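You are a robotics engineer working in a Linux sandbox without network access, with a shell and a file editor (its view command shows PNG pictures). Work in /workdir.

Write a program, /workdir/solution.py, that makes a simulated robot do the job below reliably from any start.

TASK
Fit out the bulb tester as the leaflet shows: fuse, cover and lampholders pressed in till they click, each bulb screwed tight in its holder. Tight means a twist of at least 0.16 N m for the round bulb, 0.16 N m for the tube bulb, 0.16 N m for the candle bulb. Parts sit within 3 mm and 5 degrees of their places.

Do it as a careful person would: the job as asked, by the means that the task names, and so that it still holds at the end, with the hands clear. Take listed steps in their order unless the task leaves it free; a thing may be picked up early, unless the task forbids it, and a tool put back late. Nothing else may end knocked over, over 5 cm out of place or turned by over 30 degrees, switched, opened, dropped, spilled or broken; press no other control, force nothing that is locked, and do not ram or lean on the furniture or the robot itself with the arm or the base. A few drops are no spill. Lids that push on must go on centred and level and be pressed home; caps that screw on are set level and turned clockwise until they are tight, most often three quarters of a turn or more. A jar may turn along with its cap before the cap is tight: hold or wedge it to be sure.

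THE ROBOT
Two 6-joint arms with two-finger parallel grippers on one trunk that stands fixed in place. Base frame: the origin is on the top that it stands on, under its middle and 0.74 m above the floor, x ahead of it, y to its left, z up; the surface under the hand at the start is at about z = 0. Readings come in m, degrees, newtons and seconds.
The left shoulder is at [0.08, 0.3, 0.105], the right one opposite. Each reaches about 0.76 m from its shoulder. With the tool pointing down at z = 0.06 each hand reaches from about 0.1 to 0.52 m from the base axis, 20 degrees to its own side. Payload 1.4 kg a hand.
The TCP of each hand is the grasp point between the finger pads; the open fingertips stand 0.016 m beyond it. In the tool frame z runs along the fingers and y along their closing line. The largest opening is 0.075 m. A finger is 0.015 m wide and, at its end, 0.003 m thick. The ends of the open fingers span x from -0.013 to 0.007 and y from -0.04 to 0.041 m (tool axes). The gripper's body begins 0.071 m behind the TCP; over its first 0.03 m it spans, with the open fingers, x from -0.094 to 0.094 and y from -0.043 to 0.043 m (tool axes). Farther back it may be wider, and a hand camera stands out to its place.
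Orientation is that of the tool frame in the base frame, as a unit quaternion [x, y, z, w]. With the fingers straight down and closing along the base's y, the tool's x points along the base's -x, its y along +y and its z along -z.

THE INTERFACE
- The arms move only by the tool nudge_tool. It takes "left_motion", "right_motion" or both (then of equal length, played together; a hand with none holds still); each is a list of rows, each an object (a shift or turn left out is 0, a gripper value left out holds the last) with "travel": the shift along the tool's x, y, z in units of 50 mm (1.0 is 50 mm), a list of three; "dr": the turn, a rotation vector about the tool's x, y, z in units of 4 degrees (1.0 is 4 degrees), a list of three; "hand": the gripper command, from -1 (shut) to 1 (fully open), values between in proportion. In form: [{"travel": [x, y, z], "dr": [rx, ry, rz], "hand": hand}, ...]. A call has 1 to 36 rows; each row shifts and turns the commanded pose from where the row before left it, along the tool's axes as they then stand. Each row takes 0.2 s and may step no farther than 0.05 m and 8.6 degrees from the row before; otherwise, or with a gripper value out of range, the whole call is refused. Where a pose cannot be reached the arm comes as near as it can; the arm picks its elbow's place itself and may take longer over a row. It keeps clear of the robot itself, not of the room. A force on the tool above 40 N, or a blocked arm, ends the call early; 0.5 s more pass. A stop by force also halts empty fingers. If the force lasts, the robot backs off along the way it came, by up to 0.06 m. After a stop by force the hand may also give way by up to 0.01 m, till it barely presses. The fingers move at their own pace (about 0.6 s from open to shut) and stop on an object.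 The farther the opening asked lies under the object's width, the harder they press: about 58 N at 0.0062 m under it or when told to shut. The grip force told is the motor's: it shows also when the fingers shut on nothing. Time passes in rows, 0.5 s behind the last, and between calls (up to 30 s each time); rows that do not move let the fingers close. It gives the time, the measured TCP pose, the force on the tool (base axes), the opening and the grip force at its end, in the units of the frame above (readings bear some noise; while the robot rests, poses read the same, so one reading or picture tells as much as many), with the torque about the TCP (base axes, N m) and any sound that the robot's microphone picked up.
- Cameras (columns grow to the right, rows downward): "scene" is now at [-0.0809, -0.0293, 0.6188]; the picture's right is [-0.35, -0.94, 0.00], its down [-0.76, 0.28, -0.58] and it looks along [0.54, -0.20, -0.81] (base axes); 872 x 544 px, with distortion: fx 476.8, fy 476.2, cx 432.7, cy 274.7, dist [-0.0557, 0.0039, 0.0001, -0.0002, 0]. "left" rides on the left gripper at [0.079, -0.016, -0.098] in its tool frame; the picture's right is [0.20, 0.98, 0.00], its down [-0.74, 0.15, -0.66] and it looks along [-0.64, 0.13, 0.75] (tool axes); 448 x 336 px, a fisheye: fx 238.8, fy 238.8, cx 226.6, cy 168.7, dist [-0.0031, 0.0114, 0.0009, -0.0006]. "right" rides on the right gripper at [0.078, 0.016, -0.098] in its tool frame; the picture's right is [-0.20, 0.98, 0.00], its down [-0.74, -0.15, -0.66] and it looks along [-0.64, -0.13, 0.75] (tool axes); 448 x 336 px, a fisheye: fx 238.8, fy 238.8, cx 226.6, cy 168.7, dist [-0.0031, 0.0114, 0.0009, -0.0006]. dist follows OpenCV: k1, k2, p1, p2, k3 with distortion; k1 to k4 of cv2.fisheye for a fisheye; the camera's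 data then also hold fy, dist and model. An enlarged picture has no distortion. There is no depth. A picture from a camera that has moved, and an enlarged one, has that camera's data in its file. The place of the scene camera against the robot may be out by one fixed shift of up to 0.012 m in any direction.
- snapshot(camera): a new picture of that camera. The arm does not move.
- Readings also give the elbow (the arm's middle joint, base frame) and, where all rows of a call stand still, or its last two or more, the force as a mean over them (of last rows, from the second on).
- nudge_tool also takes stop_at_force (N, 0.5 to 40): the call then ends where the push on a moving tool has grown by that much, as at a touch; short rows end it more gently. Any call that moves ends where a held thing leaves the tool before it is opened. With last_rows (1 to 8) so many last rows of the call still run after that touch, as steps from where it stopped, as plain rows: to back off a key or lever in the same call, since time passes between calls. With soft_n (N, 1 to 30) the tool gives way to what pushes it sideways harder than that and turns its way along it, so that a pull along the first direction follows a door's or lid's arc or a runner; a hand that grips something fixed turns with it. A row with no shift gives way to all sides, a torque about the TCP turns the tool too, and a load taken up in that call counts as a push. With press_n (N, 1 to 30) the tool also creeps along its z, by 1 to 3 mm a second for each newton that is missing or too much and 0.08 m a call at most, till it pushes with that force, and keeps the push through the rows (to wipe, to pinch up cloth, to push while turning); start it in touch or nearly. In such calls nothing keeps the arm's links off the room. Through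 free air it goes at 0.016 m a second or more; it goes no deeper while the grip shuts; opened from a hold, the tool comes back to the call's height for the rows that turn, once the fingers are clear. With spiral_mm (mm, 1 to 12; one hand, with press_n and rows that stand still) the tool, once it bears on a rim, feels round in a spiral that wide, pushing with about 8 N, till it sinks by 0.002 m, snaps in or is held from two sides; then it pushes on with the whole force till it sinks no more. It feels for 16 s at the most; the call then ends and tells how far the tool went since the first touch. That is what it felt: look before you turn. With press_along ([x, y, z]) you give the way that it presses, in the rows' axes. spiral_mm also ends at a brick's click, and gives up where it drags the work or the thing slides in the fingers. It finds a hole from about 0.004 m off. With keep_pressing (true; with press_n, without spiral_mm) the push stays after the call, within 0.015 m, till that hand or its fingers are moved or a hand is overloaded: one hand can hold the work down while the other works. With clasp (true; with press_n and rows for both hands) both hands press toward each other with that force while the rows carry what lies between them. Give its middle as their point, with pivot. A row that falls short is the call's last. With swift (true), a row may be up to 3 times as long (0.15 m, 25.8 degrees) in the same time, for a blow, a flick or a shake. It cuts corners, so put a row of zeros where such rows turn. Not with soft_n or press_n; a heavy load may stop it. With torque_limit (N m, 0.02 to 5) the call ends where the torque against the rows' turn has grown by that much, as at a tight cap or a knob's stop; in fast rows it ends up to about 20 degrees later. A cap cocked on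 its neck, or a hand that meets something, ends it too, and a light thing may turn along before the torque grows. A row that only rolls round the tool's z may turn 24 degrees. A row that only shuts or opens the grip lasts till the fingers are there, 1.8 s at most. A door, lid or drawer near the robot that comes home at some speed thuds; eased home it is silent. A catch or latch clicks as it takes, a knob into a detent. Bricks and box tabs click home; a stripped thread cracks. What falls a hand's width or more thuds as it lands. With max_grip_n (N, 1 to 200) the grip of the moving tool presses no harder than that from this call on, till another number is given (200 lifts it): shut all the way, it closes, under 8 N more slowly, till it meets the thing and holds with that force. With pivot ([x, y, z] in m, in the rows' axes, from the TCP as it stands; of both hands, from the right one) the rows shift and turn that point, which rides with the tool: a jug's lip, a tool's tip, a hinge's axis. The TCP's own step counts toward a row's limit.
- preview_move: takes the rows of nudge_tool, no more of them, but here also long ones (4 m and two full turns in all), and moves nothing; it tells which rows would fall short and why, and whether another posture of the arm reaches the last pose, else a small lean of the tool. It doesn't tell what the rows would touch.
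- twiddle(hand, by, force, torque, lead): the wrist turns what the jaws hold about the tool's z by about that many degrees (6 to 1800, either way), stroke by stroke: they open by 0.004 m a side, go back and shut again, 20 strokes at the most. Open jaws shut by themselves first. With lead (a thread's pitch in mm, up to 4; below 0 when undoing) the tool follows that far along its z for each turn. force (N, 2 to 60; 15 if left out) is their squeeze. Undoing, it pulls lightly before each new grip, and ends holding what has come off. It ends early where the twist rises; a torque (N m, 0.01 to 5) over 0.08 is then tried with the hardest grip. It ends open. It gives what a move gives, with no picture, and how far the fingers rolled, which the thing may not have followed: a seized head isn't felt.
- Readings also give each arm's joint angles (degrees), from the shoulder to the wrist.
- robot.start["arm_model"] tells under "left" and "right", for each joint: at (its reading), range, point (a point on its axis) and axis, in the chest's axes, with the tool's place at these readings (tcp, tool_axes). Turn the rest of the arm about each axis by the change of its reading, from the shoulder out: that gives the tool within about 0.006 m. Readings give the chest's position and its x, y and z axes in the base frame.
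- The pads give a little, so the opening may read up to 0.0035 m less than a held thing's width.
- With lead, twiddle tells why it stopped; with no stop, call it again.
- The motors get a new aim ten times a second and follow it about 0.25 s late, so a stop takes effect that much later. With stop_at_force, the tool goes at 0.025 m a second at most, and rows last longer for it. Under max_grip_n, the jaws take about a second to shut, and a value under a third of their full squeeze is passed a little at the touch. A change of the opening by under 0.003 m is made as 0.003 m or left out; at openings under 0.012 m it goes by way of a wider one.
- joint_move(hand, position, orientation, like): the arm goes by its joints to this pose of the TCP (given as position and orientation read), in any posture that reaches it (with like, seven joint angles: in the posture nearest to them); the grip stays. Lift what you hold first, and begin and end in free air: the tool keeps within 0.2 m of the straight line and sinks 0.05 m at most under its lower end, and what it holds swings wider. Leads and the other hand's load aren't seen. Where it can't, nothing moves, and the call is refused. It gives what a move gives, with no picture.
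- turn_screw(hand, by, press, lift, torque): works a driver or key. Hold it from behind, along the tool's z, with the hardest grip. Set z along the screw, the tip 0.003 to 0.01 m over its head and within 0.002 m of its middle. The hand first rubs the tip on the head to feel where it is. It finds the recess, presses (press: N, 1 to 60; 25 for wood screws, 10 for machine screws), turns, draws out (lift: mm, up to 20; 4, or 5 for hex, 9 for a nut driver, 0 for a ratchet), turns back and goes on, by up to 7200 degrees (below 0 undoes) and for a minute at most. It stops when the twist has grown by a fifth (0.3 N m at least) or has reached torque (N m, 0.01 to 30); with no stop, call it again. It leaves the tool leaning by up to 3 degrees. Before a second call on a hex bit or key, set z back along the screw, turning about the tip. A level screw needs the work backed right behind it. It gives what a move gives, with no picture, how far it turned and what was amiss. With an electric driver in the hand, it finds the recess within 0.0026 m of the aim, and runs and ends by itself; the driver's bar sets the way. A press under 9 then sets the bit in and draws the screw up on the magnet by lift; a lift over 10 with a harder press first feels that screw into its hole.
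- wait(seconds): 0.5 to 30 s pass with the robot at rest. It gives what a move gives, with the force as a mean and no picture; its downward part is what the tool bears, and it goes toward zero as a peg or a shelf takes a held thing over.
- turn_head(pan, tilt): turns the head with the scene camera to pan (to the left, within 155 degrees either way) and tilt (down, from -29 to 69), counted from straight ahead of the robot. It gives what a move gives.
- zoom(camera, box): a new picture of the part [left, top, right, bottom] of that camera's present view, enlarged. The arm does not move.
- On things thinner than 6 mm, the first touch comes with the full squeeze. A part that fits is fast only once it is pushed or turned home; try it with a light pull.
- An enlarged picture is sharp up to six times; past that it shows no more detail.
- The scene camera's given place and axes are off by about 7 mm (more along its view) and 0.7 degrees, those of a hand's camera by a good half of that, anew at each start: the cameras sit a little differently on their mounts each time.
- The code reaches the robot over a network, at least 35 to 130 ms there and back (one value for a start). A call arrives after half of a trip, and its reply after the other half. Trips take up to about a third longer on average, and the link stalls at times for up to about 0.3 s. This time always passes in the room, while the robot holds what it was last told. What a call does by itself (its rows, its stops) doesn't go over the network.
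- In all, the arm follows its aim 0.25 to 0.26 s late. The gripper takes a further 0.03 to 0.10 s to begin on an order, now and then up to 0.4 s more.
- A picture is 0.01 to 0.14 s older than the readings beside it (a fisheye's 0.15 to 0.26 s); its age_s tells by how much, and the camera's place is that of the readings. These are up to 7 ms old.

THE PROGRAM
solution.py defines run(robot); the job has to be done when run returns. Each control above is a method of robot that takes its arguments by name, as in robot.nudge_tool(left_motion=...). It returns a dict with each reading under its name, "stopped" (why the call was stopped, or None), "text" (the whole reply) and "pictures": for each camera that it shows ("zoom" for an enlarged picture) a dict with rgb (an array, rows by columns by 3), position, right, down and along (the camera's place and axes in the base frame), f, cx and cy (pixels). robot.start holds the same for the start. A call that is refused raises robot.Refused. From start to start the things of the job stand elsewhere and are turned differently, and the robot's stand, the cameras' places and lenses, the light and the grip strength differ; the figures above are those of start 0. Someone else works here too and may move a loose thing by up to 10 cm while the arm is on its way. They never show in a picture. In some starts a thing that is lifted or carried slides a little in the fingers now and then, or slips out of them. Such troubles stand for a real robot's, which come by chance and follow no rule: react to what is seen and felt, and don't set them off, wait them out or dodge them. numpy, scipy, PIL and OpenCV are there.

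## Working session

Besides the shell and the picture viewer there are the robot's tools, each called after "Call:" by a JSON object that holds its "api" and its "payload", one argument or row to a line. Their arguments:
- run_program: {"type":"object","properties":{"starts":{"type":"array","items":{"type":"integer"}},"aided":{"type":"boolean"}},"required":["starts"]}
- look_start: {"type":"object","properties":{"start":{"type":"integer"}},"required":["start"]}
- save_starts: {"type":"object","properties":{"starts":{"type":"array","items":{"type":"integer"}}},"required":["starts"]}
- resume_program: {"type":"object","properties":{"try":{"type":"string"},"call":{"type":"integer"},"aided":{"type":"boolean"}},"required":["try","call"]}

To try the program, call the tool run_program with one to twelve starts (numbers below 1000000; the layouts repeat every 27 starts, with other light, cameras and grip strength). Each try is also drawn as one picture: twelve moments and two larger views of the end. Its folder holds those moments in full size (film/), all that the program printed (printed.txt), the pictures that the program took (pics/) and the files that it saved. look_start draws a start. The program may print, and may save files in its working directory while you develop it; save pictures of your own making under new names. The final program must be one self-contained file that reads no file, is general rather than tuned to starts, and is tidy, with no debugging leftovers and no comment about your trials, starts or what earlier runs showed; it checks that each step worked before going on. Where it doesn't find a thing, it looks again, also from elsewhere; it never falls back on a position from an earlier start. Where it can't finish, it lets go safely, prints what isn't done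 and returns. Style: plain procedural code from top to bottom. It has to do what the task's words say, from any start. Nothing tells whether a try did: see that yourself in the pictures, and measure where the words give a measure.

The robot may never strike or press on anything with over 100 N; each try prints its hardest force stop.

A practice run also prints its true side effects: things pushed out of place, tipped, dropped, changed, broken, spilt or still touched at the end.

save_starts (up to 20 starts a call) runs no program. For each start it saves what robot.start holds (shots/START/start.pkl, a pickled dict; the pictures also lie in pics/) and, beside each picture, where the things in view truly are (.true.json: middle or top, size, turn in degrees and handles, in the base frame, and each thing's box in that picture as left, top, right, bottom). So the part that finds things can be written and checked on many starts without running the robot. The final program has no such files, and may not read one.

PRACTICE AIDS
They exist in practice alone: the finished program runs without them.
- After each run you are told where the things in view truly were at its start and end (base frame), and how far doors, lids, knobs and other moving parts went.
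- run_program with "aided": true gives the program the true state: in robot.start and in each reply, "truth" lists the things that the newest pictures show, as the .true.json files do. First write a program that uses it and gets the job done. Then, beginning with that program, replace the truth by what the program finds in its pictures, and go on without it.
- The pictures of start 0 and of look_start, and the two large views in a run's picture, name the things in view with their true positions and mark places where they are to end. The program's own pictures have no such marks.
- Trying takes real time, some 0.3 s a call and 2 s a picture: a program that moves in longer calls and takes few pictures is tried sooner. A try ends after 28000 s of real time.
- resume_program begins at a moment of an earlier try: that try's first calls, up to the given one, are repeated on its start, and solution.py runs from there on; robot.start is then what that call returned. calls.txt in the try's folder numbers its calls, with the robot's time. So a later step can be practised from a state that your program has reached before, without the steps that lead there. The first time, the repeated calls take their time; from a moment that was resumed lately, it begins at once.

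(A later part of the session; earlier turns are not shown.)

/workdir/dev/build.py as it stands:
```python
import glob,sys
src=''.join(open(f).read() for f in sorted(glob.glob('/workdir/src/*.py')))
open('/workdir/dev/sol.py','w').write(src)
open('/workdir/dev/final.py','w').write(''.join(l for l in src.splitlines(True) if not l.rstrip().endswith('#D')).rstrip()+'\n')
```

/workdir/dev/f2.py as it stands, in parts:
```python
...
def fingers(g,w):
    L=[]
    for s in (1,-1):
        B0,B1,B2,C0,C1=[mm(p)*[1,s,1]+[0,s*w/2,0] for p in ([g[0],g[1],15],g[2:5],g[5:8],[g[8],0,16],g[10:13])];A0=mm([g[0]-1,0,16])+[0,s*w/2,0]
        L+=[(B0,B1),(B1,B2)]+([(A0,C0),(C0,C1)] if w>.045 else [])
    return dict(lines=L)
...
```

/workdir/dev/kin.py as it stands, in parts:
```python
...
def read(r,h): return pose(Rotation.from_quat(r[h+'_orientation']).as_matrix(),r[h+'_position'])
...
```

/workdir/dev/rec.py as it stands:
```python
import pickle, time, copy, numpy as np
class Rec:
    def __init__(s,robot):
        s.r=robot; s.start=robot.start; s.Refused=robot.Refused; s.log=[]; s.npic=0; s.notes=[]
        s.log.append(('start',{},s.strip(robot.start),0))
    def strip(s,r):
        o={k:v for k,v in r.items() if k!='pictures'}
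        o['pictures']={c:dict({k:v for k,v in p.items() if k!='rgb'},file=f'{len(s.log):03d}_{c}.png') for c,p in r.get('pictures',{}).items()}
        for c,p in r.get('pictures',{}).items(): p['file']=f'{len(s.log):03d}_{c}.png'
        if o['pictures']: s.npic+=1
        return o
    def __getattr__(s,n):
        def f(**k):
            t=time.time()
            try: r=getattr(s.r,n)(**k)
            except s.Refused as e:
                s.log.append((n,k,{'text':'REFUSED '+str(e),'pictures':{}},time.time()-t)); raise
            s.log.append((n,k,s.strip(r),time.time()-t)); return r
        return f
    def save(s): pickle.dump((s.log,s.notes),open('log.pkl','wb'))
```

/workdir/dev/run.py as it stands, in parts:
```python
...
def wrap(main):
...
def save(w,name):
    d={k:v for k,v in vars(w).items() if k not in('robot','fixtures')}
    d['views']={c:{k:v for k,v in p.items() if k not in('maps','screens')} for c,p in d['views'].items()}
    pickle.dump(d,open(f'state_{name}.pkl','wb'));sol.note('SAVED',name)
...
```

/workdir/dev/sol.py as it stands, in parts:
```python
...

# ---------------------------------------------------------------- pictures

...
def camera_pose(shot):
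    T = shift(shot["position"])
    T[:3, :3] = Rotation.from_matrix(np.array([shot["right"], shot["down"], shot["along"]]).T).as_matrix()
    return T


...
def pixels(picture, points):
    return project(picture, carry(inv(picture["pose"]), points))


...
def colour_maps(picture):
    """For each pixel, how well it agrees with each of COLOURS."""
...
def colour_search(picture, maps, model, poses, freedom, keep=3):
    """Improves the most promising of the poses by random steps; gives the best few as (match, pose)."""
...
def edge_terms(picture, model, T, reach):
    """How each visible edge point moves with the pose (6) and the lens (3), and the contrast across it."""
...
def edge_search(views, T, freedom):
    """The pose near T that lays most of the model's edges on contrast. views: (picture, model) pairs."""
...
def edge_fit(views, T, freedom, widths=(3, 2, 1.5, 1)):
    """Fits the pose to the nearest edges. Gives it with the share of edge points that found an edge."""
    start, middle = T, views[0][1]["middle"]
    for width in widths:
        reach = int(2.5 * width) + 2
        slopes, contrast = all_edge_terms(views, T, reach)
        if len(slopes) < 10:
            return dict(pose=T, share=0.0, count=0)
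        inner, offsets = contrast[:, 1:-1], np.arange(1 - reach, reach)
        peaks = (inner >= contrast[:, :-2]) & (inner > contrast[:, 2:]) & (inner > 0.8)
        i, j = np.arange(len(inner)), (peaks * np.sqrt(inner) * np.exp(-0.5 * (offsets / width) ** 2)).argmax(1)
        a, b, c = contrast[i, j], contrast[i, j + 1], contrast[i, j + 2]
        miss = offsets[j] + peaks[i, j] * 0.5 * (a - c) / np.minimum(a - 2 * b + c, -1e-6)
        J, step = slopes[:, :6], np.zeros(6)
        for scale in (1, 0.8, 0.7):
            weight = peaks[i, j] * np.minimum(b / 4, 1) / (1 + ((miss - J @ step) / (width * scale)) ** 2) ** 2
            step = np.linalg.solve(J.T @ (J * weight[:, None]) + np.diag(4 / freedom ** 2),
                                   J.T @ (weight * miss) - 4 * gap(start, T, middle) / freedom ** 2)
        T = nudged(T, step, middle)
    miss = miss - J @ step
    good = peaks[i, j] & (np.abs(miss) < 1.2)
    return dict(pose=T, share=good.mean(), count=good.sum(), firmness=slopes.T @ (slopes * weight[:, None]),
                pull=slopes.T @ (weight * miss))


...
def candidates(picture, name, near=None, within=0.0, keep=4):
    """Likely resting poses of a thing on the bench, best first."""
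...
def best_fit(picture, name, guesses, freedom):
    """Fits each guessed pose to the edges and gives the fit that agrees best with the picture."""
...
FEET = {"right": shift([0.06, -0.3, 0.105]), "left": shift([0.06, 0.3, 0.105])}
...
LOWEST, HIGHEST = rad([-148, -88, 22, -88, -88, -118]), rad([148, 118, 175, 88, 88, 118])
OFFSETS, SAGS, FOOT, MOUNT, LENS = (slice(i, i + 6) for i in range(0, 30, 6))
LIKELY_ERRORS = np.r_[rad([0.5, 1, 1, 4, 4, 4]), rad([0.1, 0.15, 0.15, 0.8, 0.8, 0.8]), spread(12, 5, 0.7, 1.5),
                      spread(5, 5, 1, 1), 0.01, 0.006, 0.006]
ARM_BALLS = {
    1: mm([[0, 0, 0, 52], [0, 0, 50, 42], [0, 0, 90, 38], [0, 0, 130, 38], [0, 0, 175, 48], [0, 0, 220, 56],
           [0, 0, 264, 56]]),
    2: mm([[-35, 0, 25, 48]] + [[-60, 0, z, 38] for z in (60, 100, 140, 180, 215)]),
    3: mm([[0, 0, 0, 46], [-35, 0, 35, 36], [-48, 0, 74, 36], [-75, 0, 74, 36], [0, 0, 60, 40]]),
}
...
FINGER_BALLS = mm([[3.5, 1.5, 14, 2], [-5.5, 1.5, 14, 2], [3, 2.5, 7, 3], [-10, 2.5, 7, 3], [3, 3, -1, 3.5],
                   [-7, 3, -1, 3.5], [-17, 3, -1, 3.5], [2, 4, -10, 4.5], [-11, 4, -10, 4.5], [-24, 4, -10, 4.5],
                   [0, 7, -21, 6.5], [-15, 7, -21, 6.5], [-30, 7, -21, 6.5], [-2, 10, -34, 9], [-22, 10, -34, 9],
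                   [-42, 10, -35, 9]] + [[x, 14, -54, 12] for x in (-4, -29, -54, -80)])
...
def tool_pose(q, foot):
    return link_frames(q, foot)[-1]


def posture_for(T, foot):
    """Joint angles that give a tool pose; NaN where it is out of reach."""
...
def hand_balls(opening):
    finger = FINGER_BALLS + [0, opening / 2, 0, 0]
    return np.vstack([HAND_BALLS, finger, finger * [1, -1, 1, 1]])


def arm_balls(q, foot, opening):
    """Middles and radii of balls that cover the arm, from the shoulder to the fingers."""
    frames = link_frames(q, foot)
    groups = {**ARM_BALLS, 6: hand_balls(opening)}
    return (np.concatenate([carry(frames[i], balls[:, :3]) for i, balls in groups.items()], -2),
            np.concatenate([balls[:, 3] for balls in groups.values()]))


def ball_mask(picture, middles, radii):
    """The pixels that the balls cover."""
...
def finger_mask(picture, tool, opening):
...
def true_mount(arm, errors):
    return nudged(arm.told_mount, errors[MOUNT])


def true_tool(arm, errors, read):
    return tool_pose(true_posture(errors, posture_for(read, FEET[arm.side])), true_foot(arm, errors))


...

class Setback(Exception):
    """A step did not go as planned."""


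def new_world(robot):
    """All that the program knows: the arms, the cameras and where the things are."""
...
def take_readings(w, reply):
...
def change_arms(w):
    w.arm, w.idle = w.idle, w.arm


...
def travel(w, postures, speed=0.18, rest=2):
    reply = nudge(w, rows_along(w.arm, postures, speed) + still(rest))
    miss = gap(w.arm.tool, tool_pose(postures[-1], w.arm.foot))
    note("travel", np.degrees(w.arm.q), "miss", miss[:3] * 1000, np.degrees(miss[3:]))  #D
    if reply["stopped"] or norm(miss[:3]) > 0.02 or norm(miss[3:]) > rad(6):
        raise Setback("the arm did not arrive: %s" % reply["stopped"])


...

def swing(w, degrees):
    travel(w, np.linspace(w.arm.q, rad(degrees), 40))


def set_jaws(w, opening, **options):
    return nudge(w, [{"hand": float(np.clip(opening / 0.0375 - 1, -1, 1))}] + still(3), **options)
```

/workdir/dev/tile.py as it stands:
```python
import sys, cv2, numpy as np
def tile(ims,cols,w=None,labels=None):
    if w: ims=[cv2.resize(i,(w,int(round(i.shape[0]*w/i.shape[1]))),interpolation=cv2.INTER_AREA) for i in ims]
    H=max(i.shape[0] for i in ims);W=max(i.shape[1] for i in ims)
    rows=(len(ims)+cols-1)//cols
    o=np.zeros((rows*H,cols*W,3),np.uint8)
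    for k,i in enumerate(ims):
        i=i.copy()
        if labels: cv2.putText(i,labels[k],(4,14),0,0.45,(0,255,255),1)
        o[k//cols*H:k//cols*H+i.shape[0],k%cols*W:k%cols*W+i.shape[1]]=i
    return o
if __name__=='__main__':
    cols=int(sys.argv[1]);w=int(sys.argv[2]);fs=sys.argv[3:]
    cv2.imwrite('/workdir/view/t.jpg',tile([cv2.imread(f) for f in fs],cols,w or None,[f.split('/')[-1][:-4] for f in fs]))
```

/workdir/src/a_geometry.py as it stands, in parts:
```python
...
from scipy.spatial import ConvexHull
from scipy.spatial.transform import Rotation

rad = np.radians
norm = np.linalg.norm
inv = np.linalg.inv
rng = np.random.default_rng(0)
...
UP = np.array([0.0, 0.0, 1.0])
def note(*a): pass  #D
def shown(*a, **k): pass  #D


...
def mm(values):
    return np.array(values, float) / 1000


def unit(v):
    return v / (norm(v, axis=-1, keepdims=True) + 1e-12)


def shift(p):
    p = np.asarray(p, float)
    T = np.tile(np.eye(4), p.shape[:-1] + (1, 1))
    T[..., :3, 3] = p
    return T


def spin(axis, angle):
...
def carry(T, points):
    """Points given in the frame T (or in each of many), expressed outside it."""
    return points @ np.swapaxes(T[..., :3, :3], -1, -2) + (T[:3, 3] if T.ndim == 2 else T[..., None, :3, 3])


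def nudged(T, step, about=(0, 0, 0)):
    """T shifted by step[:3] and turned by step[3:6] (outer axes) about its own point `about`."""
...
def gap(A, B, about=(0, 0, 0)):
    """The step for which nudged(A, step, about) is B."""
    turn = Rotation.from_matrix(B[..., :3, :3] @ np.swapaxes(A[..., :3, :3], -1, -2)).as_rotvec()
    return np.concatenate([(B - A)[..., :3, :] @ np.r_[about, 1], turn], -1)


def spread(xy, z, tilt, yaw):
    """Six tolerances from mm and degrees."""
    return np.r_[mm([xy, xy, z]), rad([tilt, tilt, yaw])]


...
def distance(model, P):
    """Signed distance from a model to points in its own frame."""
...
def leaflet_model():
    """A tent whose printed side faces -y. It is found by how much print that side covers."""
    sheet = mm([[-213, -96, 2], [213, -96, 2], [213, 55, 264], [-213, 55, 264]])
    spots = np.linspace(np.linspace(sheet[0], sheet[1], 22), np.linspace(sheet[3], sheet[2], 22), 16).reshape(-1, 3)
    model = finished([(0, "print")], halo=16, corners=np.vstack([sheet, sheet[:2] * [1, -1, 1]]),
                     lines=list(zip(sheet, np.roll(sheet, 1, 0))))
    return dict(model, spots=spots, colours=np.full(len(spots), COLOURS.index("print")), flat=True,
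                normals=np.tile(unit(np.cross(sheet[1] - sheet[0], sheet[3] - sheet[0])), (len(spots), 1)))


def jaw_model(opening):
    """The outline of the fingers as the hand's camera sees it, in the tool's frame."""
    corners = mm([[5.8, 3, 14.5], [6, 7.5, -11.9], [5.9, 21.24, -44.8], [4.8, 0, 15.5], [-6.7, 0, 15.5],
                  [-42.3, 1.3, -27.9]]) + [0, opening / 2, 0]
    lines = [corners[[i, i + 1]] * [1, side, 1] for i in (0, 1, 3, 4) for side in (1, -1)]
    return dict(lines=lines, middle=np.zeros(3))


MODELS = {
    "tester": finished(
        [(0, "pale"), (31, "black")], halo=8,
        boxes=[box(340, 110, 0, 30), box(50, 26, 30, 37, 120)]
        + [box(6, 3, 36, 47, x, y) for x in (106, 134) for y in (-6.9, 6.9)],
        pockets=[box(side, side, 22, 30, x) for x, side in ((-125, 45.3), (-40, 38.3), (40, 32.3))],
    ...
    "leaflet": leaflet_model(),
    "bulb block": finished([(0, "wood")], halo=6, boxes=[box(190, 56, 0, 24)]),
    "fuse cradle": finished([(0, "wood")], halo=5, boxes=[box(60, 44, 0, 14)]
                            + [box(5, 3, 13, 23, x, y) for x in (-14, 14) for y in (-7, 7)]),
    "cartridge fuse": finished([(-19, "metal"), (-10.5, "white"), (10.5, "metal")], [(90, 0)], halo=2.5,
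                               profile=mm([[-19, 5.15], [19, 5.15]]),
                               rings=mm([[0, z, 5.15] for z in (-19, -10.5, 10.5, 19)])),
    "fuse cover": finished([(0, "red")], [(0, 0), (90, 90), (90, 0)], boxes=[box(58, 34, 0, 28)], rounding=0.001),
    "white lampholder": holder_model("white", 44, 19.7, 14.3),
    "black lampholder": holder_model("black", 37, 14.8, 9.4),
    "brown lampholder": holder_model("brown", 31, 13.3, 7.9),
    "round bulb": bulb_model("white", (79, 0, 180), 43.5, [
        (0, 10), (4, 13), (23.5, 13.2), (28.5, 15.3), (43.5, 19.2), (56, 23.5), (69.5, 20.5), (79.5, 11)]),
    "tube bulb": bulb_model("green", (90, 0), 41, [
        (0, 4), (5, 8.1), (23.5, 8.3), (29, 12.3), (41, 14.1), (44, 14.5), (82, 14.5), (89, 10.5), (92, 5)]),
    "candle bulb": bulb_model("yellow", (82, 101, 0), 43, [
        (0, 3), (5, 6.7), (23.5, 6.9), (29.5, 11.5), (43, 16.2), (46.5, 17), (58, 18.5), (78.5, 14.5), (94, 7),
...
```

```bash
cd /workdir; python3 - <<'E'
s=open('src/d_motion.py').read()
a=s.index('def swing(');b=s.index('def set_jaws')
s=s[:a]+s[b:]
s+='''def surroundings(w, skip=()):
    """Models and poses of all that is known to stand on the bench."""
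    stand = w.arm.foot @ inv(FEET[w.arm.side])
    return ([(model, stand @ T) for model, T in w.fixtures]
            + [(MODELS[name], T) for name, T in w.things.items() if name not in skip])


def room_at(w, P, radii, skip=()):
    """The gap, up to ROOM, between each ball and the nearest thing."""
    room = np.full(P.shape[:-1], ROOM)
    radii = radii + 0 * room
    for model, T in surroundings(w, skip):
        away = P - carry(T, model["middle"])
        near = np.einsum("...i,...i", away, away) < (model["reach"] + radii + ROOM) ** 2
        if near.any():
            room[near] = np.minimum(room[near], distance(model, carry(inv(T), P[near])) - radii[near]
                                    - model.get("margin", 0))
    others, sizes = arm_balls(w.idle.q, w.idle.foot, w.idle.opening)
    near = ((P > others.min(0) - 0.12) & (P < others.max(0) + 0.12)).all(-1)
    others, sizes = others[sizes > 0.01], sizes[sizes > 0.01] + 0.02
    room[near] = np.minimum(room[near], (cdist(P[near], others) - sizes).min(1) - radii[near])
    return room


def clearance(w, q, opening, load=(), skip=()):
    """For each posture, the least gap between the arm and anything else. load: points that ride with the tool."""
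    P, radii = arm_balls(q, w.arm.foot, opening)
    upper, hand = slice(len(ARM_BALLS[1])), slice(-len(hand_balls(0)), -2 * len(FINGER_BALLS))
    own = norm(P[:, upper, None] - P[:, None, hand], axis=-1) - radii[upper, None] - radii[hand]
    P, radii = P[:, 3:], radii[3:]
    if len(load):
        P, radii = np.hstack([P, carry(tool_pose(q, w.arm.foot), load)]), np.r_[radii, np.zeros(len(load))]
    return np.minimum(np.minimum(room_at(w, P, radii, skip), P[..., Z] - radii).min(1), 2 * own.min((1, 2)))


def joint_room(arm, q):
    """How far each posture is from the nearest end of a joint's range."""
    q = q - arm.errors[OFFSETS]
    return np.nan_to_num(np.minimum(q - LOWEST, HIGHEST - q).min(-1), nan=-1)


def find_path(w, goal):
    """A way in joint space: the straight one, bent at three points till it keeps well clear of things."""
    arm = w.arm
    load = carry(inv(w.grip), MODELS[w.held]["skin"][:40]) if w.held else ()
    knots = [0, 0.15, 0.5, 0.85, 1]
    corners = arm.q + np.outer(knots, goal - arm.q)
    wanted = ROOM * (0.7 if arm.sightings else 1)

    def between_corners(count):
        return np.array([np.interp(np.linspace(0, 1, count), [0, 0.2, 0.5, 0.8, 1], row) for row in np.eye(5)]).T

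    def cost(options, count=31):
        room = clearance(w, (between_corners(count) @ options).reshape(-1, 6), arm.opening, load).reshape(-1, count)
        tight = np.maximum(1 - room / wanted, 0) ** 2
        length = norm(np.diff(options, axis=1) * [1, 1, 1, 0.6, 0.6, 0.3], axis=2).sum(1)
        return length + 10 * tight.mean(1) + 10 * tight.max(1), room

    for size in np.tile(np.geomspace(0.4, 0.06, 4), 8):
        room = cost(corners[None], 121)[1][0]
        rising = np.linspace(0, 0.2, 121) - 0.003
        if (room >= np.minimum(0.7 * wanted, np.minimum(room[0] + rising, room[-1] + rising[::-1]))).all():
            break
        bends = rng.normal(size=(40, 1, 6)) * rng.uniform(size=(40, 1, 6)) * rng.integers(2, size=(40, 3, 1)) * size
        bends[0] = 0
        options = np.tile(corners, (40, 1, 1))
        options[:, 1:4] = np.clip(corners[1:4] + bends, LOWEST + arm.errors[OFFSETS], HIGHEST + arm.errors[OFFSETS])
        corners = options[cost(options)[0].argmin()]
    room = cost(corners[None], 121)[1][0]
    note("path", (room[::10] * 1000).round(), room.min() * 1000)  #D
    if room.min() < min(room[0], room[-1], 0.008) - 0.003:
        raise Setback("no free way")
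    return between_corners(121) @ corners


def go(w, goal, rest=2):
    travel(w, find_path(w, goal), rest=rest)


'''
s=s.replace('class Setback','ROOM = 0.05\n\n\nclass Setback')
open('src/d_motion.py','w').write(s)
s=open('src/a_geometry.py').read()
s=s.replace('from scipy.spatial.transform','from scipy.spatial.distance import cdist\nfrom scipy.spatial.transform').replace('flat=True,','flat=True, margin=0.008,')
open('src/a_geometry.py','w').write(s)
E
cat > src/e_looking.py <<'E'
# ---------------------------------------------------------------- looking

PARKED = rad([0, -30, 50, 0, 0, 0])
OUT_OF_SIGHT = rad([-140, 20, 90, 60, 0, 0])
SEARCH_ORDER = ["fuse cover", "tube bulb", "bulb block", "candle bulb", "fuse cradle", "brown lampholder",
                "black lampholder", "round bulb", "white lampholder", "cartridge fuse"]


def look(w, camera, points=None):
    """A picture from the "scene" or the "hand" camera, enlarged around the points if any are given."""
    arm = w.arm
    source = "scene" if camera == "scene" else arm.side
    mount = true_mount(arm, arm.errors)
    if points is None:
        picture = w.views[source] = w.robot.snapshot(camera=source)["pictures"][source]
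    else:
        whole = w.views[source]
        uv = pixels(dict(whole, pose=w.head_fix @ camera_pose(whole) if camera == "scene" else arm.tool @ mount),
                    points)
        size = np.array(whole["rgb"].shape[1::-1])
        border = np.array([0 if camera == "scene" else 30, 0])
        low, high = np.clip([uv.min(0), uv.max(0)], border, size - border)
        half = np.maximum((high - low) / 2, 38)
        middle = np.clip((low + high) / 2, half, size - half)
        picture = w.robot.zoom(camera=source, box=np.r_[middle - half, middle + half].astype(int).tolist())
        picture = picture["pictures"]["zoom"]
    picture = dict(picture, gains=w.gains[source], screens=surroundings(w))
    if camera == "scene":
        picture.update(pose=w.head_fix @ camera_pose(picture), tool=arm.tool)
        balls = [arm_balls(a.q, a.foot, a.opening) for a in (arm, w.idle)]
        middles, radii = (np.concatenate(part) for part in zip(*balls))
        picture["masked"] = ball_mask(picture, middles[radii > 0.01], radii[radii > 0.01] + 0.004)
    else:
        tool = true_tool(arm, arm.errors, camera_pose(picture) @ inv(arm.told_mount))
        picture.update(pose=tool @ mount, tool=tool, lens=arm.errors[LENS], masked=0)
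    picture["masked"] = picture["masked"] | finger_mask(picture, picture["tool"], arm.opening)
    if w.held:
        picture["screens"].append((MODELS[w.held], picture["tool"] @ inv(w.grip)))
    return picture


def around(name, T, margin):
    """Points that enclose a thing with a margin."""
    P = carry(T, MODELS[name]["skin"][:60])
    return P + margin * unit(P - P.mean(0))


def overview(w, pan, tilt):
    """A picture from the head, whose place is corrected by where the tester appears in it."""
    take_readings(w, w.robot.turn_head(pan=pan, tilt=tilt))
    picture = look(w, "scene")
    guesses = [w.things["tester"]] if "tester" in w.things else [T for _, T in candidates(picture, "tester", keep=5)]
    fit = best_fit(picture, "tester", guesses, spread(10, 15, 0.7, 3))
    if fit["share"] > 0.6 and fit["count"] > 150:
        close = look(w, "scene", around("tester", fit["pose"], 0.01))
        T = best_fit(close, "tester", [fit["pose"]], spread(2, 3, 0.7, 0.7))["pose"]
        level = w.things.setdefault("tester", shift(T[:3, 3] * [1, 1, 0]) @ spin(Z, np.arctan2(T[Y, X], T[X, X])))
        w.head_fix = level @ inv(T) @ w.head_fix
        picture.update(pose=w.head_fix @ camera_pose(picture), screens=surroundings(w))
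    return picture


def find_leaflet(w, picture):
    guesses = [T for match, T in candidates(picture, "leaflet", keep=6) if match > 0.1]
    fit = best_fit(picture, "leaflet", 2 * guesses, spread(15, 6, 1, 5))
    if fit["share"] > 0.7 and fit["count"] > 30:
        w.things["leaflet"] = fit["pose"]


def inspect(w, camera, name, T, doubt):
    """Takes a close look for a thing within doubt of T. Gives its pose, or None if it isn't there."""
    picture = look(w, camera, around(name, T, doubt + 0.01))
    guesses = candidates(picture, name, carry(T, MODELS[name]["middle"]), doubt, keep=2)
    fit = best_fit(picture, name, [T] + [pose for match, pose in guesses[:8] if match > 0.2], spread(2, 0.4, 0.4, 6))
    note("inspect", camera, name, fit["match"], fit["share"], fit["count"])  #D
    return fit["pose"] if fit["match"] > 0.3 and fit["share"] > 0.5 and fit["count"] > 30 else None


def find_in(w, picture, camera, name):
    """Looks closely at the likeliest places of a thing in a picture, and notes it if it is there."""
    picture["screens"] = surroundings(w)
    tried = []
    for match, T in candidates(picture, name):
        middle = carry(T, MODELS[name]["middle"])
        if match > 0.25 and len(tried) < 4 and all(norm(middle - other) > 0.02 for other in tried):
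            tried.append(middle)
            pose = inspect(w, camera, name, T, 0.012)
            if pose is not None:
                w.things[name] = pose
                return True
    return False


def survey(w):
    """Takes the arm out of the head camera's way and finds all that is not yet known."""
    go(w, OUT_OF_SIGHT)
    for pan, tilt in ((-25, 56), (-55, 56), (15, 56)):
        missing = [name for name in SEARCH_ORDER if name not in w.things]
        if missing:
            picture = overview(w, pan, tilt)
            if pan == -25:
                find_leaflet(w, picture)
            for name in missing:
                find_in(w, picture, "scene", name)


def first_look(w):
    """Finds the two large things before an arm moves, then parks the left arm."""
    for pan, tilt in ((-12, 50), (20, 50), (-45, 50)):
        find_leaflet(w, overview(w, pan, tilt))
        if "leaflet" in w.things:
            break
    change_arms(w)
    go(w, PARKED)
    change_arms(w)


# ---------------------------------------------------------------- gauging the arm and its camera

def note_sighting(arm, picture, fit, read, looseness):
    """Keeps a fit of the tester (with the tool's pose as read) or of the fingers (without) as a measurement."""
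    doubt = inv(fit["firmness"] + np.eye(9))
    weights = np.linalg.cholesky(inv(doubt + np.diag(np.r_[looseness, 0, 0, 0] ** 2))).T
    arm.sightings.append(SimpleNamespace(eye=picture["pose"], pose=fit["pose"], read=read, weights=weights,
                                         best=doubt @ fit["pull"] + np.r_[np.zeros(6), picture["lens"]]))


def solve_errors(w):
    """Finds the errors of the joints, the foot and the hand camera that explain all sightings."""
    arm = w.arm
    eye, pose, weights, best = (np.array([getattr(s, key) for s in arm.sightings])
                                for key in ("eye", "pose", "weights", "best"))
    tester = np.array([s.read is not None for s in arm.sightings])
    reads = np.array([s.read for s in arm.sightings if s.read is not None])

    def misses(errors):
        steps = gap(pose, eye @ inv(true_mount(arm, errors)))
        if tester.any():
            seen = inv(true_tool(arm, errors, reads) @ true_mount(arm, errors)) @ w.things["tester"]
            steps[tester] = gap(pose[tester], eye[tester] @ seen, MODELS["tester"]["middle"])
        return np.c_[steps, np.tile(errors[LENS], (len(steps), 1))] - best

    def weighted(x):
        return np.r_[(weights @ misses(x * LIKELY_ERRORS)[..., None]).ravel(), x]

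    arm.errors = least_squares(weighted, arm.errors / LIKELY_ERRORS, loss="soft_l1", f_scale=2).x * LIKELY_ERRORS
    arm.misses = misses(arm.errors)  #D
    take_readings(w, w.reply)


def gauge_fingers(w):
    """Finds where the hand camera sits from the outline of the fingers."""
    arm, views = w.arm, []
    for opening in (0.048, 0.075):
        set_jaws(w, opening)
        picture = look(w, "hand", carry(arm.tool, np.vstack(jaw_model(arm.opening + 0.02)["lines"]) + [0, 0, 0.01]))
        picture.update(pose=true_mount(arm, arm.errors), masked=0 * picture["masked"], screens=[])
        picture["rgb"] = np.minimum(picture["rgb"], 90)
        views.append((picture, jaw_model(arm.opening)))
    freedom = spread(4, 4, 0.7, 0.7)
    fits = [edge_fit(views, edge_search(views, edge_search(views, np.eye(4), freedom), freedom / 3), 3 * freedom)
            for _ in range(4)]
    fit = max(fits, key=lambda fit: fit["share"])
    for p, m in views: edge_terms(p, m, fit["pose"], 1); shown(p, "fingers %.2f" % fit["share"])  #D
    note("fingers", np.array([f["share"] for f in fits]), gap(np.eye(4), fit["pose"]) * 1000)  #D
    if fit["share"] > 0.7:
        note_sighting(arm, views[0][0], fit, None, spread(0.4, 0.4, 0.4, 0.4))
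        solve_errors(w)


def viewpoints(w, targets, near, far, count=3000):
    """Free postures in which the hand camera looks at one of the targets from between near and far."""
    slant = rng.uniform(0, rad(55), count)
    eyes = (shift(rng.choice(targets, count)) @ spin(Z, rng.uniform(-np.pi, np.pi, count)) @ spin(Y, np.pi - slant)
            @ spin(Z, rng.uniform(-np.pi, np.pi, count)) @ shift(np.outer(rng.uniform(near, far, count), -UP)))
    q = posture_for(eyes @ spin(X, rad(-10)) @ inv(true_mount(w.arm, w.arm.errors)), w.arm.foot)
    q = q[joint_room(w.arm, q) > rad(4)]
    return q[clearance(w, q, 0.075) > 0.9 * ROOM]


def sight_tester(w, doubt):
    """Measures the tester with the hand camera and refines the arm's errors by it."""
    tester, model = w.things["tester"], MODELS["tester"]
    picture = look(w, "hand", around("tester", tester, 0.02))
    guesses = nudged(tester, rng.normal(size=(1500, 6)) * doubt * 1.5, model["middle"])
    guesses = [T for _, T in colour_search(picture, colour_maps(picture), model, guesses, doubt, 4)]
    fit = best_fit(picture, "tester", guesses + [tester], np.minimum(doubt, spread(5, 5, 2, 2)))
    fit = best_fit(picture, "tester", [fit["pose"]], spread(2, 2, 1, 1))
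    note("tester", fit["share"], fit["count"], gap(tester, fit["pose"]) * 1000)  #D
    if fit["share"] > 0.65 and fit["count"] > 150:
        note_sighting(w.arm, picture, fit, camera_pose(picture) @ inv(w.arm.told_mount), spread(0.6, 0.6, 0.15, 0.15))
        solve_errors(w)


def gauge_arm(w):
    """Looks at the tester from postures that differ as much as they can."""
    arm = w.arm
    options = viewpoints(w, carry(w.things["tester"], mm([[x, 0, 30] for x in range(-100, 101, 20)])), 0.18, 0.28)
    chosen = [options[norm(options[:, 4:], axis=1).argmin()]]
    for _ in range(11):
        chosen.append(options[cdist(options, chosen, w=[4, 2, 2, 1, 1.5, 0.4]).min(1).argmax()])
    for count in range(len(chosen)):
        go(w, chosen.pop(cdist([arm.q], chosen).argmin() if count else 0), rest=4)
        if sum(s.read is None for s in arm.sightings) < 2:
            gauge_fingers(w)
        sight_tester(w, spread(15, 15, 3, 3) if len(arm.sightings) < 6 else spread(4, 4, 1, 1))
    note("errors", np.degrees(arm.errors[:12]), arm.errors[12:] * 1000, "\n", arm.misses * 1000)  #D
    if len(arm.sightings) < 7:
        raise Setback("the hand camera could not be gauged")


E
cat >> dev/run.py <<'E'
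def truth(robot):
    t={}
    for l in robot.log:
        for x in l[2].get('truth') or []: t[x['name']]=x
    return t
def compare(w):
    t=truth(w.robot);S=sol.FEET['right']@sol.inv(w.arm.foot)
    sol.note('vs truth',*[f"{n[:3]}{n.split()[-1][:2]} "+(str(((sol.carry(w.things[n],sol.MODELS[n]['middle'])-t[n]['centre'])*1000).round().astype(int)) if n in w.things else 'MISSING') for n in t])
E
cat > solution.py <<'E'
import sys; sys.path.insert(0,'/workdir/dev')
from run import *
from sol import *
def main(robot):
    w=new_world(robot)
    first_look(w);survey(w);compare(w)
    gauge_arm(w);save(w,'a')
run=wrap(main)
E
python3 dev/build.py
```

```text
(no output)
```

Call:
{"api": "run_program", "payload": {
  "starts": [1,2],
  "aided": true
}}

```text
start 1: the program ran to its end; ended at 116 s after 63 calls; force stops 0; side effects: none; picture: runs/010_start1/film.png
truly, at the start (base frame, m): white lampholder middle [0.17, 0.028, 0.022], turned -130.0 degrees; round bulb middle [0.372, -0.554, 0.019], turned -106.0 degrees; black lampholder middle [0.18, 0.107, 0.022], turned 114.0 degrees; tube bulb middle [0.536, -0.475, 0.052], turned 88.0 degrees; brown lampholder middle [0.189, -0.055, 0.015], turned -93.0 degrees; candle bulb middle [0.332, -0.419, 0.017], turned 106.0 degrees; cartridge fuse middle [0.267, -0.307, 0.005], turned 133.0 degrees; fuse cover middle [0.211, -0.222, 0.014], turned 107.0 degrees; leaflet middle [0.507, 0.065, 0.133], turned -51.0 degrees; bulb block middle [0.492, -0.428, 0.012], turned -43.0 degrees; fuse cradle middle [0.566, -0.396, 0.012], turned -45.0 degrees
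truly, at the end (base frame, m): white lampholder middle [0.17, 0.028, 0.022], turned -130.0 degrees; round bulb middle [0.372, -0.554, 0.019], turned -106.0 degrees; black lampholder middle [0.18, 0.107, 0.022], turned 114.0 degrees; tube bulb middle [0.536, -0.475, 0.052], turned 88.0 degrees; brown lampholder middle [0.189, -0.055, 0.015], turned -93.0 degrees; candle bulb middle [0.332, -0.419, 0.017], turned 106.0 degrees; cartridge fuse middle [0.267, -0.307, 0.005], turned 133.0 degrees; fuse cover middle [0.211, -0.222, 0.014], turned 107.0 degrees; bulb block middle [0.492, -0.428, 0.012], turned -43.0 degrees; fuse cradle middle [0.566, -0.396, 0.012], turned -45.0 degrees; leaflet middle [0.507, 0.065, 0.133], turned -51.0 degrees

start 2: the program ran to its end; ended at 121 s after 67 calls; force stops 0; side effects: none; picture: runs/010_start2/film.png
truly, at the start (base frame, m): white lampholder middle [0.296, 0.077, 0.022], turned -129.0 degrees; round bulb middle [0.164, -0.235, 0.019], turned -160.0 degrees; black lampholder middle [0.201, 0.109, 0.022], turned 10.0 degrees; tube bulb middle [0.24, -0.197, 0.014], turned -120.0 degrees; brown lampholder middle [0.108, 0.045, 0.015], turned -94.0 degrees; candle bulb middle [0.457, -0.559, 0.017], turned -74.0 degrees; cartridge fuse middle [0.342, -0.291, 0.005], turned -23.0 degrees; fuse cover middle [0.35, -0.008, 0.014], turned -5.0 degrees; fuse cradle middle [0.495, -0.325, 0.012], turned -45.0 degrees; bulb block middle [0.438, -0.396, 0.012], turned -45.0 degrees; leaflet middle [0.562, 0.085, 0.133], turned -57.0 degrees
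truly, at the end (base frame, m): white lampholder middle [0.296, 0.077, 0.022], turned -129.0 degrees; round bulb middle [0.164, -0.235, 0.019], turned -160.0 degrees; black lampholder middle [0.201, 0.109, 0.022], turned 10.0 degrees; tube bulb middle [0.24, -0.197, 0.014], turned -120.0 degrees; brown lampholder middle [0.108, 0.045, 0.015], turned -94.0 degrees; candle bulb middle [0.457, -0.559, 0.017], turned -74.0 degrees; cartridge fuse middle [0.342, -0.291, 0.005], turned -23.0 degrees; fuse cover middle [0.35, -0.008, 0.014], turned -5.0 degrees; fuse cradle middle [0.495, -0.325, 0.012], turned -45.0 degrees; bulb block middle [0.438, -0.396, 0.012], turned -45.0 degrees; leaflet middle [0.562, 0.085, 0.133], turned -57.0 degrees
```

```bash
cd /workdir; grep -v "path\|travel" runs/010_start1/notes.txt | cut -c1-260; grep -A15 "errors" runs/010_start2/notes.txt; grep "vs truth\|finger" runs/010_start2/notes.txt; grep "path\|travel" runs/010_start1/notes.txt | head -8; python3 dev/tile.py 4 400 $(ls runs/010_start1/fit/*fingers*) $(ls runs/010_start1/fit/*tester* | tail -8 | sed -n '2~2p')
```

```text
[10 22s r28] inspect scene fuse cover 0.804 0.979 94
[11 22s r30] inspect scene tube bulb 0.77 0.659 112
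[12 22s r32] inspect scene bulb block 0.758 0.643 128
[13 22s r35] inspect scene candle bulb 0.836 0.701 138
[14 22s r37] inspect scene fuse cradle 0.586 0.757 228
[15 22s r40] inspect scene brown lampholder 0.444 0.796 109
[16 22s r42] inspect scene black lampholder 0.43 0.823 158
[17 22s r45] inspect scene round bulb 0.855 0.703 121
[18 22s r48] inspect scene white lampholder 0.518 0.267 36
[19 22s r49] inspect scene white lampholder 0.513 0.276 34
[20 22s r51] inspect scene white lampholder 0.501 0.154 19
[21 22s r52] inspect scene white lampholder 0.499 0.271 38
[22 22s r54] inspect scene cartridge fuse 0.653 0.234 40
[23 22s r55] inspect scene cartridge fuse 0.664 0.25 39
[24 22s r57] inspect scene cartridge fuse 0.608 0.298 51
[25 22s r58] inspect scene cartridge fuse 0.616 0.251 43
[29 41s r64] inspect scene white lampholder 0.559 0.144 18
[30 41s r66] inspect scene white lampholder 0.531 0.589 113
[31 41s r67] inspect scene cartridge fuse 0.824 0.749 128
[31 41s r67] vs truth whila [  0 -17  -1] roubu [ -1 -12   0] blala [  0 -17  -1] tubbu [  5 -17  -6] brola [  0 -16  -1] canbu [  0 -13  -1] carfu [  0 -14   0] fusco [  1 -15  -1] leale [  5 -16  -7] bulbl [ -1 -13  -1] fuscr [ -2 -12  -1]
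[36 56s r76] fingers [0.99 0.99 0.99 0.99] [-1.88  2.47  5.1   1.18 -8.5  -0.39]
[37 56s r77] tester 0.942 603 [ -1.06  18.1    5.06 -18.62 -27.25  92.18]
[42 64s r83] fingers [0.96 0.96 0.96 0.96] [ 0.04 -0.03  0.16 -1.74 -1.03  0.81]
[43 64s r85] tester 0.938 710 [-4.06 -0.75 -2.61 -1.8  -4.41 -2.79]
[45 71s r91] tester 0.953 786 [ 1.49 -1.97 -1.12 -6.88 -6.32 -0.88]
[47 75s r95] tester 0.837 662 [  2.07   0.25   0.45  10.92 -13.01   2.19]
[49 80s r99] tester 0.864 419 [-0.06  1.25 -0.52  3.58  6.22  0.3 ]
[51 84s r104] tester 0.94 778 [ 0.89  0.81  0.89  3.59  2.63 -1.45]
[53 89s r109] tester 0.767 715 [-0.19 -1.95 -0.3  -3.6   0.49 -4.99]
[55 98s r116] tester 0.9 850 [ 0.32  0.26 -1.34 -2.07  0.93  1.63]
[57 102s r120] tester 0.869 666 [ 0.39 -1.55 -0.16  2.08 -0.73 -3.44]
[59 107s r125] tester 0.968 722 [ 0.28 -0.63  0.65 -2.61  0.62 -2.38]
[61 111s r129] tester 0.823 770 [-1.66 -0.07  0.33  1.73  1.61 -1.89]
[63 116s r133] tester 0.959 639 [-1.02  1.24  0.51 -3.88 -1.71  1.04]
[63 116s r133] errors [-0.04  0.63  0.18  1.24 -1.52  5.03 -0.    0.06 -0.05  0.7   0.88  0.05] [  8.06 -21.23  -5.82  -6.3  -19.    -5.71   1.69  -2.49  -5.39  -1.18   0.14  -0.09   0.05   0.39   1.55] 
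 [[  1.64  -0.17  -3.6    2.95   6.58   2.45 -27.17   3.17  -8.69]
 [  0.29  -0.68   1.53   0.33  -5.67  -1.19  -3.55  -0.26  -7.78]
 [  1.03   0.5   -2.49  -0.15   6.62  -0.36 -19.17  -2.62  -5.26]
 [  0.39  -0.9   -2.1   -7.93   4.27   0.36   2.87   8.64   1.68]
 [ -0.42   0.     1.15   2.77   1.6   -1.41  -3.29  -1.5   -3.23]
 [  1.4    2.06   8.43   4.18   6.41  -4.2  -23.58   8.39 -12.92]
 [  1.51   0.33 -17.02   4.94 -12.74  -0.88  77.87  16.26  10.48]
 [ -0.1   -0.01   0.34   1.7   -3.7    0.02   0.84   4.01   0.17]
 [  0.15   0.84  -0.8    0.84   0.45   3.17   2.24  -0.81   2.52]
 [ -0.11  -0.31   1.85   0.18  -1.65  -2.34  -1.33  -1.3   -1.85]
 [ -0.43   0.84   3.58 -15.45  -2.81   2.1   -4.97  -5.68 -14.27]
 [ -1.69   0.16   6.23  -1.52   2.     1.97 -27.32   3.51  -9.76]
 [  0.81   0.98   8.47   8.46   1.88   1.46 -28.04   9.86   4.91]
 [  0.63  -1.18   1.72   2.17  -2.5   -0.47  -6.34  -4.25   1.38]]
[63 116s r133] SAVED a
[67 120s r137] errors [-0.02  0.05  1.01  1.43 -1.08 -5.28  0.    0.06  0.    0.6   0.41  0.08] [  9.29   6.4   -4.18  -6.39 -13.21  -3.13  -3.72   2.57  -3.48   1.13   3.4    4.67  -0.24   0.93   0.16] 
 [[ -0.39   0.61  -0.33  -3.47   2.7   -3.94  -1.    -3.46  -4.41]
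 [  1.41  -1.17   0.01  -0.33   0.49  -1.83   1.8    2.22  -0.05]
 [ -0.7    0.43   0.16  -3.28   1.85  -4.78   3.53  -2.64  -4.15]
 [ -0.77  -0.4    2.31   5.03   3.12   0.06  -3.09  -1.72  -7.35]
 [  0.61   0.48  -1.75  -1.74  -2.84  -3.84   7.66   1.69   5.21]
 [  0.09   1.54   2.72   2.08  -1.93  -1.08  -8.13  10.38   1.21]
 [  1.28   4.58   5.29  -4.53  -2.2    5.33 -30.2    1.05   2.23]
 [ -2.73   0.07   2.35   2.13   0.25   4.16  -8.82  -1.66  -7.25]
 [  0.01   0.52  -3.23  -4.52   6.49   0.07   7.12   8.17   3.74]
 [  0.34   0.31   5.06   5.28  -4.84   1.23 -17.85  -6.9    7.65]
 [  0.83  -1.67   7.51 -15.1   -3.11  -2.23 -32.59  -6.19 -19.06]
 [ -0.16  -0.48  -0.37   0.64   0.53  -2.74  -0.83   0.35  -0.1 ]
 [ -0.06   0.35  -1.19  -0.03   2.14   0.86   4.28   3.38   0.24]
 [ -1.35  -0.86  14.99  14.79  -1.48   3.26 -60.92   7.02   8.85]]
[67 120s r137] SAVED a
[35 45s r71] vs truth whila [-5  3 -1] roubu [-4  5  0] blala [-5  3 -1] tubbu [-5  5  0] brola [-4  3 -1] canbu [-5  8 -1] carfu [-6  6  0] fusco [-6  4 -1] fuscr [-7  6 -1] bulbl [-5  7 -1] leale [ 2  3 -7]
[40 58s r79] fingers [0.97 0.97 0.97 0.97] [ 3.19 -2.27  3.19 -0.25 -9.55 -3.02]
[46 67s r87] fingers [0.99 0.99 0.98 0.99] [-0.01 -0.02  0.04 -0.2  -1.66 -0.47]
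[3 1s r8] path [-24.  33.  50.  50.  50.  50.  50.  50.  50.  50.  50.  50.  50.] -23.8
[5 15s r16] travel [-179.16  -12.64   54.68  297.56   -0.07  179.17] miss [-3.67  0.2   0.61] [ 0.23 -0.39 -0.04]
[5 15s r16] path [50. 50. 50. 50. 50. 50. 50. 50. 50. 50. 50. 50. 50.] 50
[6 20s r20] travel [-139.77   19.87   90.09   59.99   -0.13   -0.27] miss [-1.29  1.01 -0.41] [ 0.1   0.01 -0.51]
[31 41s r67] path [50. 50. 50. 50. 50. 50. 50. 50. 50. 50. 50. 50. 50.] 46.9
[32 52s r72] travel [15.97 11.4  97.46 63.75 -2.17 -3.16] miss [-4.44  3.34  2.3 ] [-0.02 -0.1   0.64]
[37 56s r78] path [44. 43. 42. 42. 43. 46. 49. 50. 50. 50. 50. 50. 50.] 41.7
[38 61s r80] travel [-15.18  19.22  93.4   83.46 -40.65 -32.88] miss [ 3.02 -0.21 -0.64] [ 0.58  0.35 -0.05]
```

View /workdir/view/t.jpg

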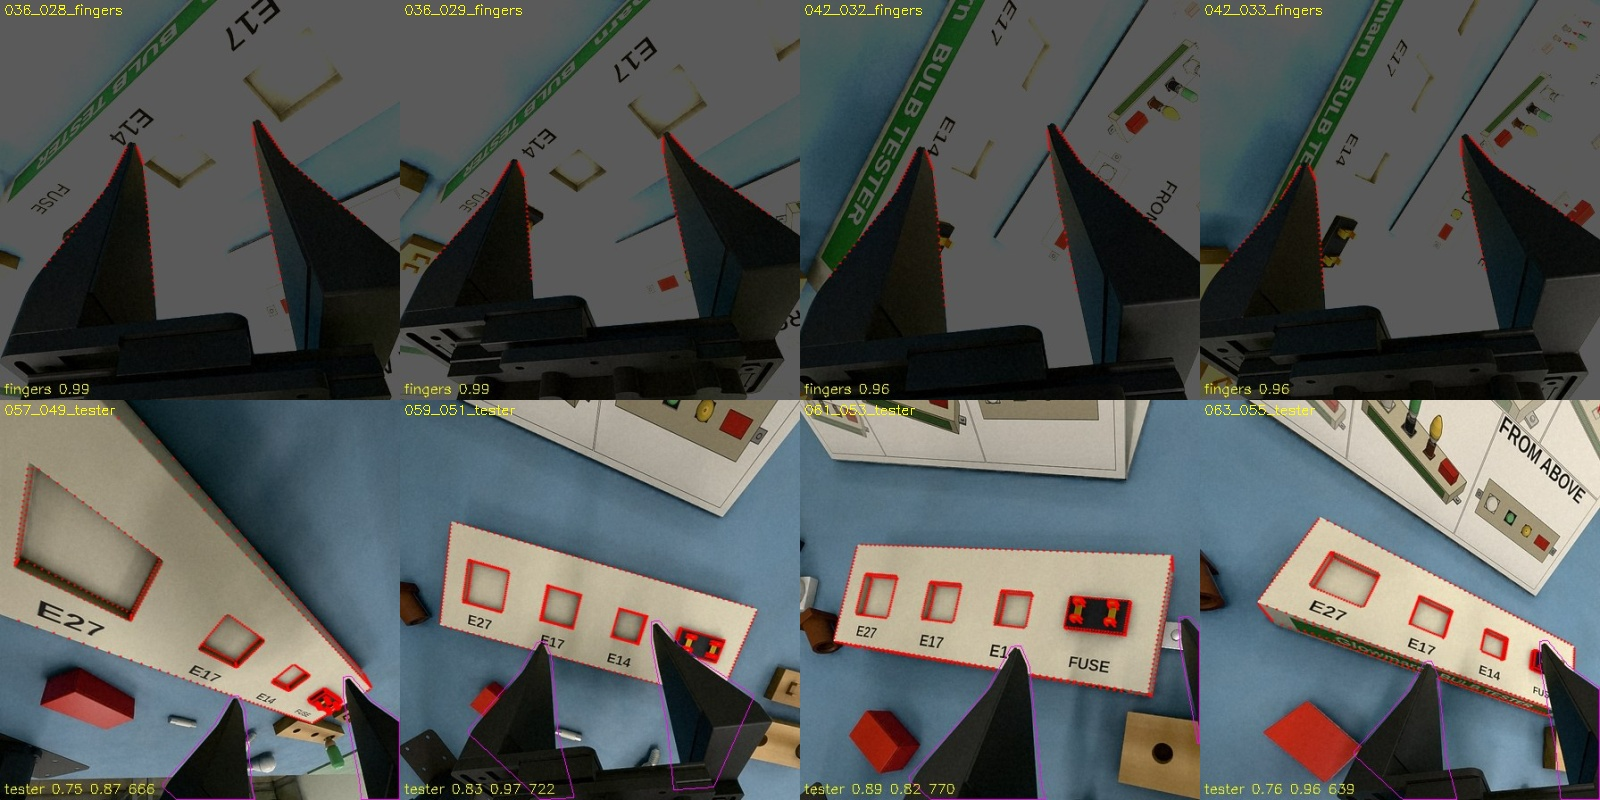

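```bash
cd /workdir; python3 dev/tile.py 3 520 runs/010_start1/fit/{009*tester,010,011,013,017,018,022,030,031}*.jpg
```

```text
(no output)
```

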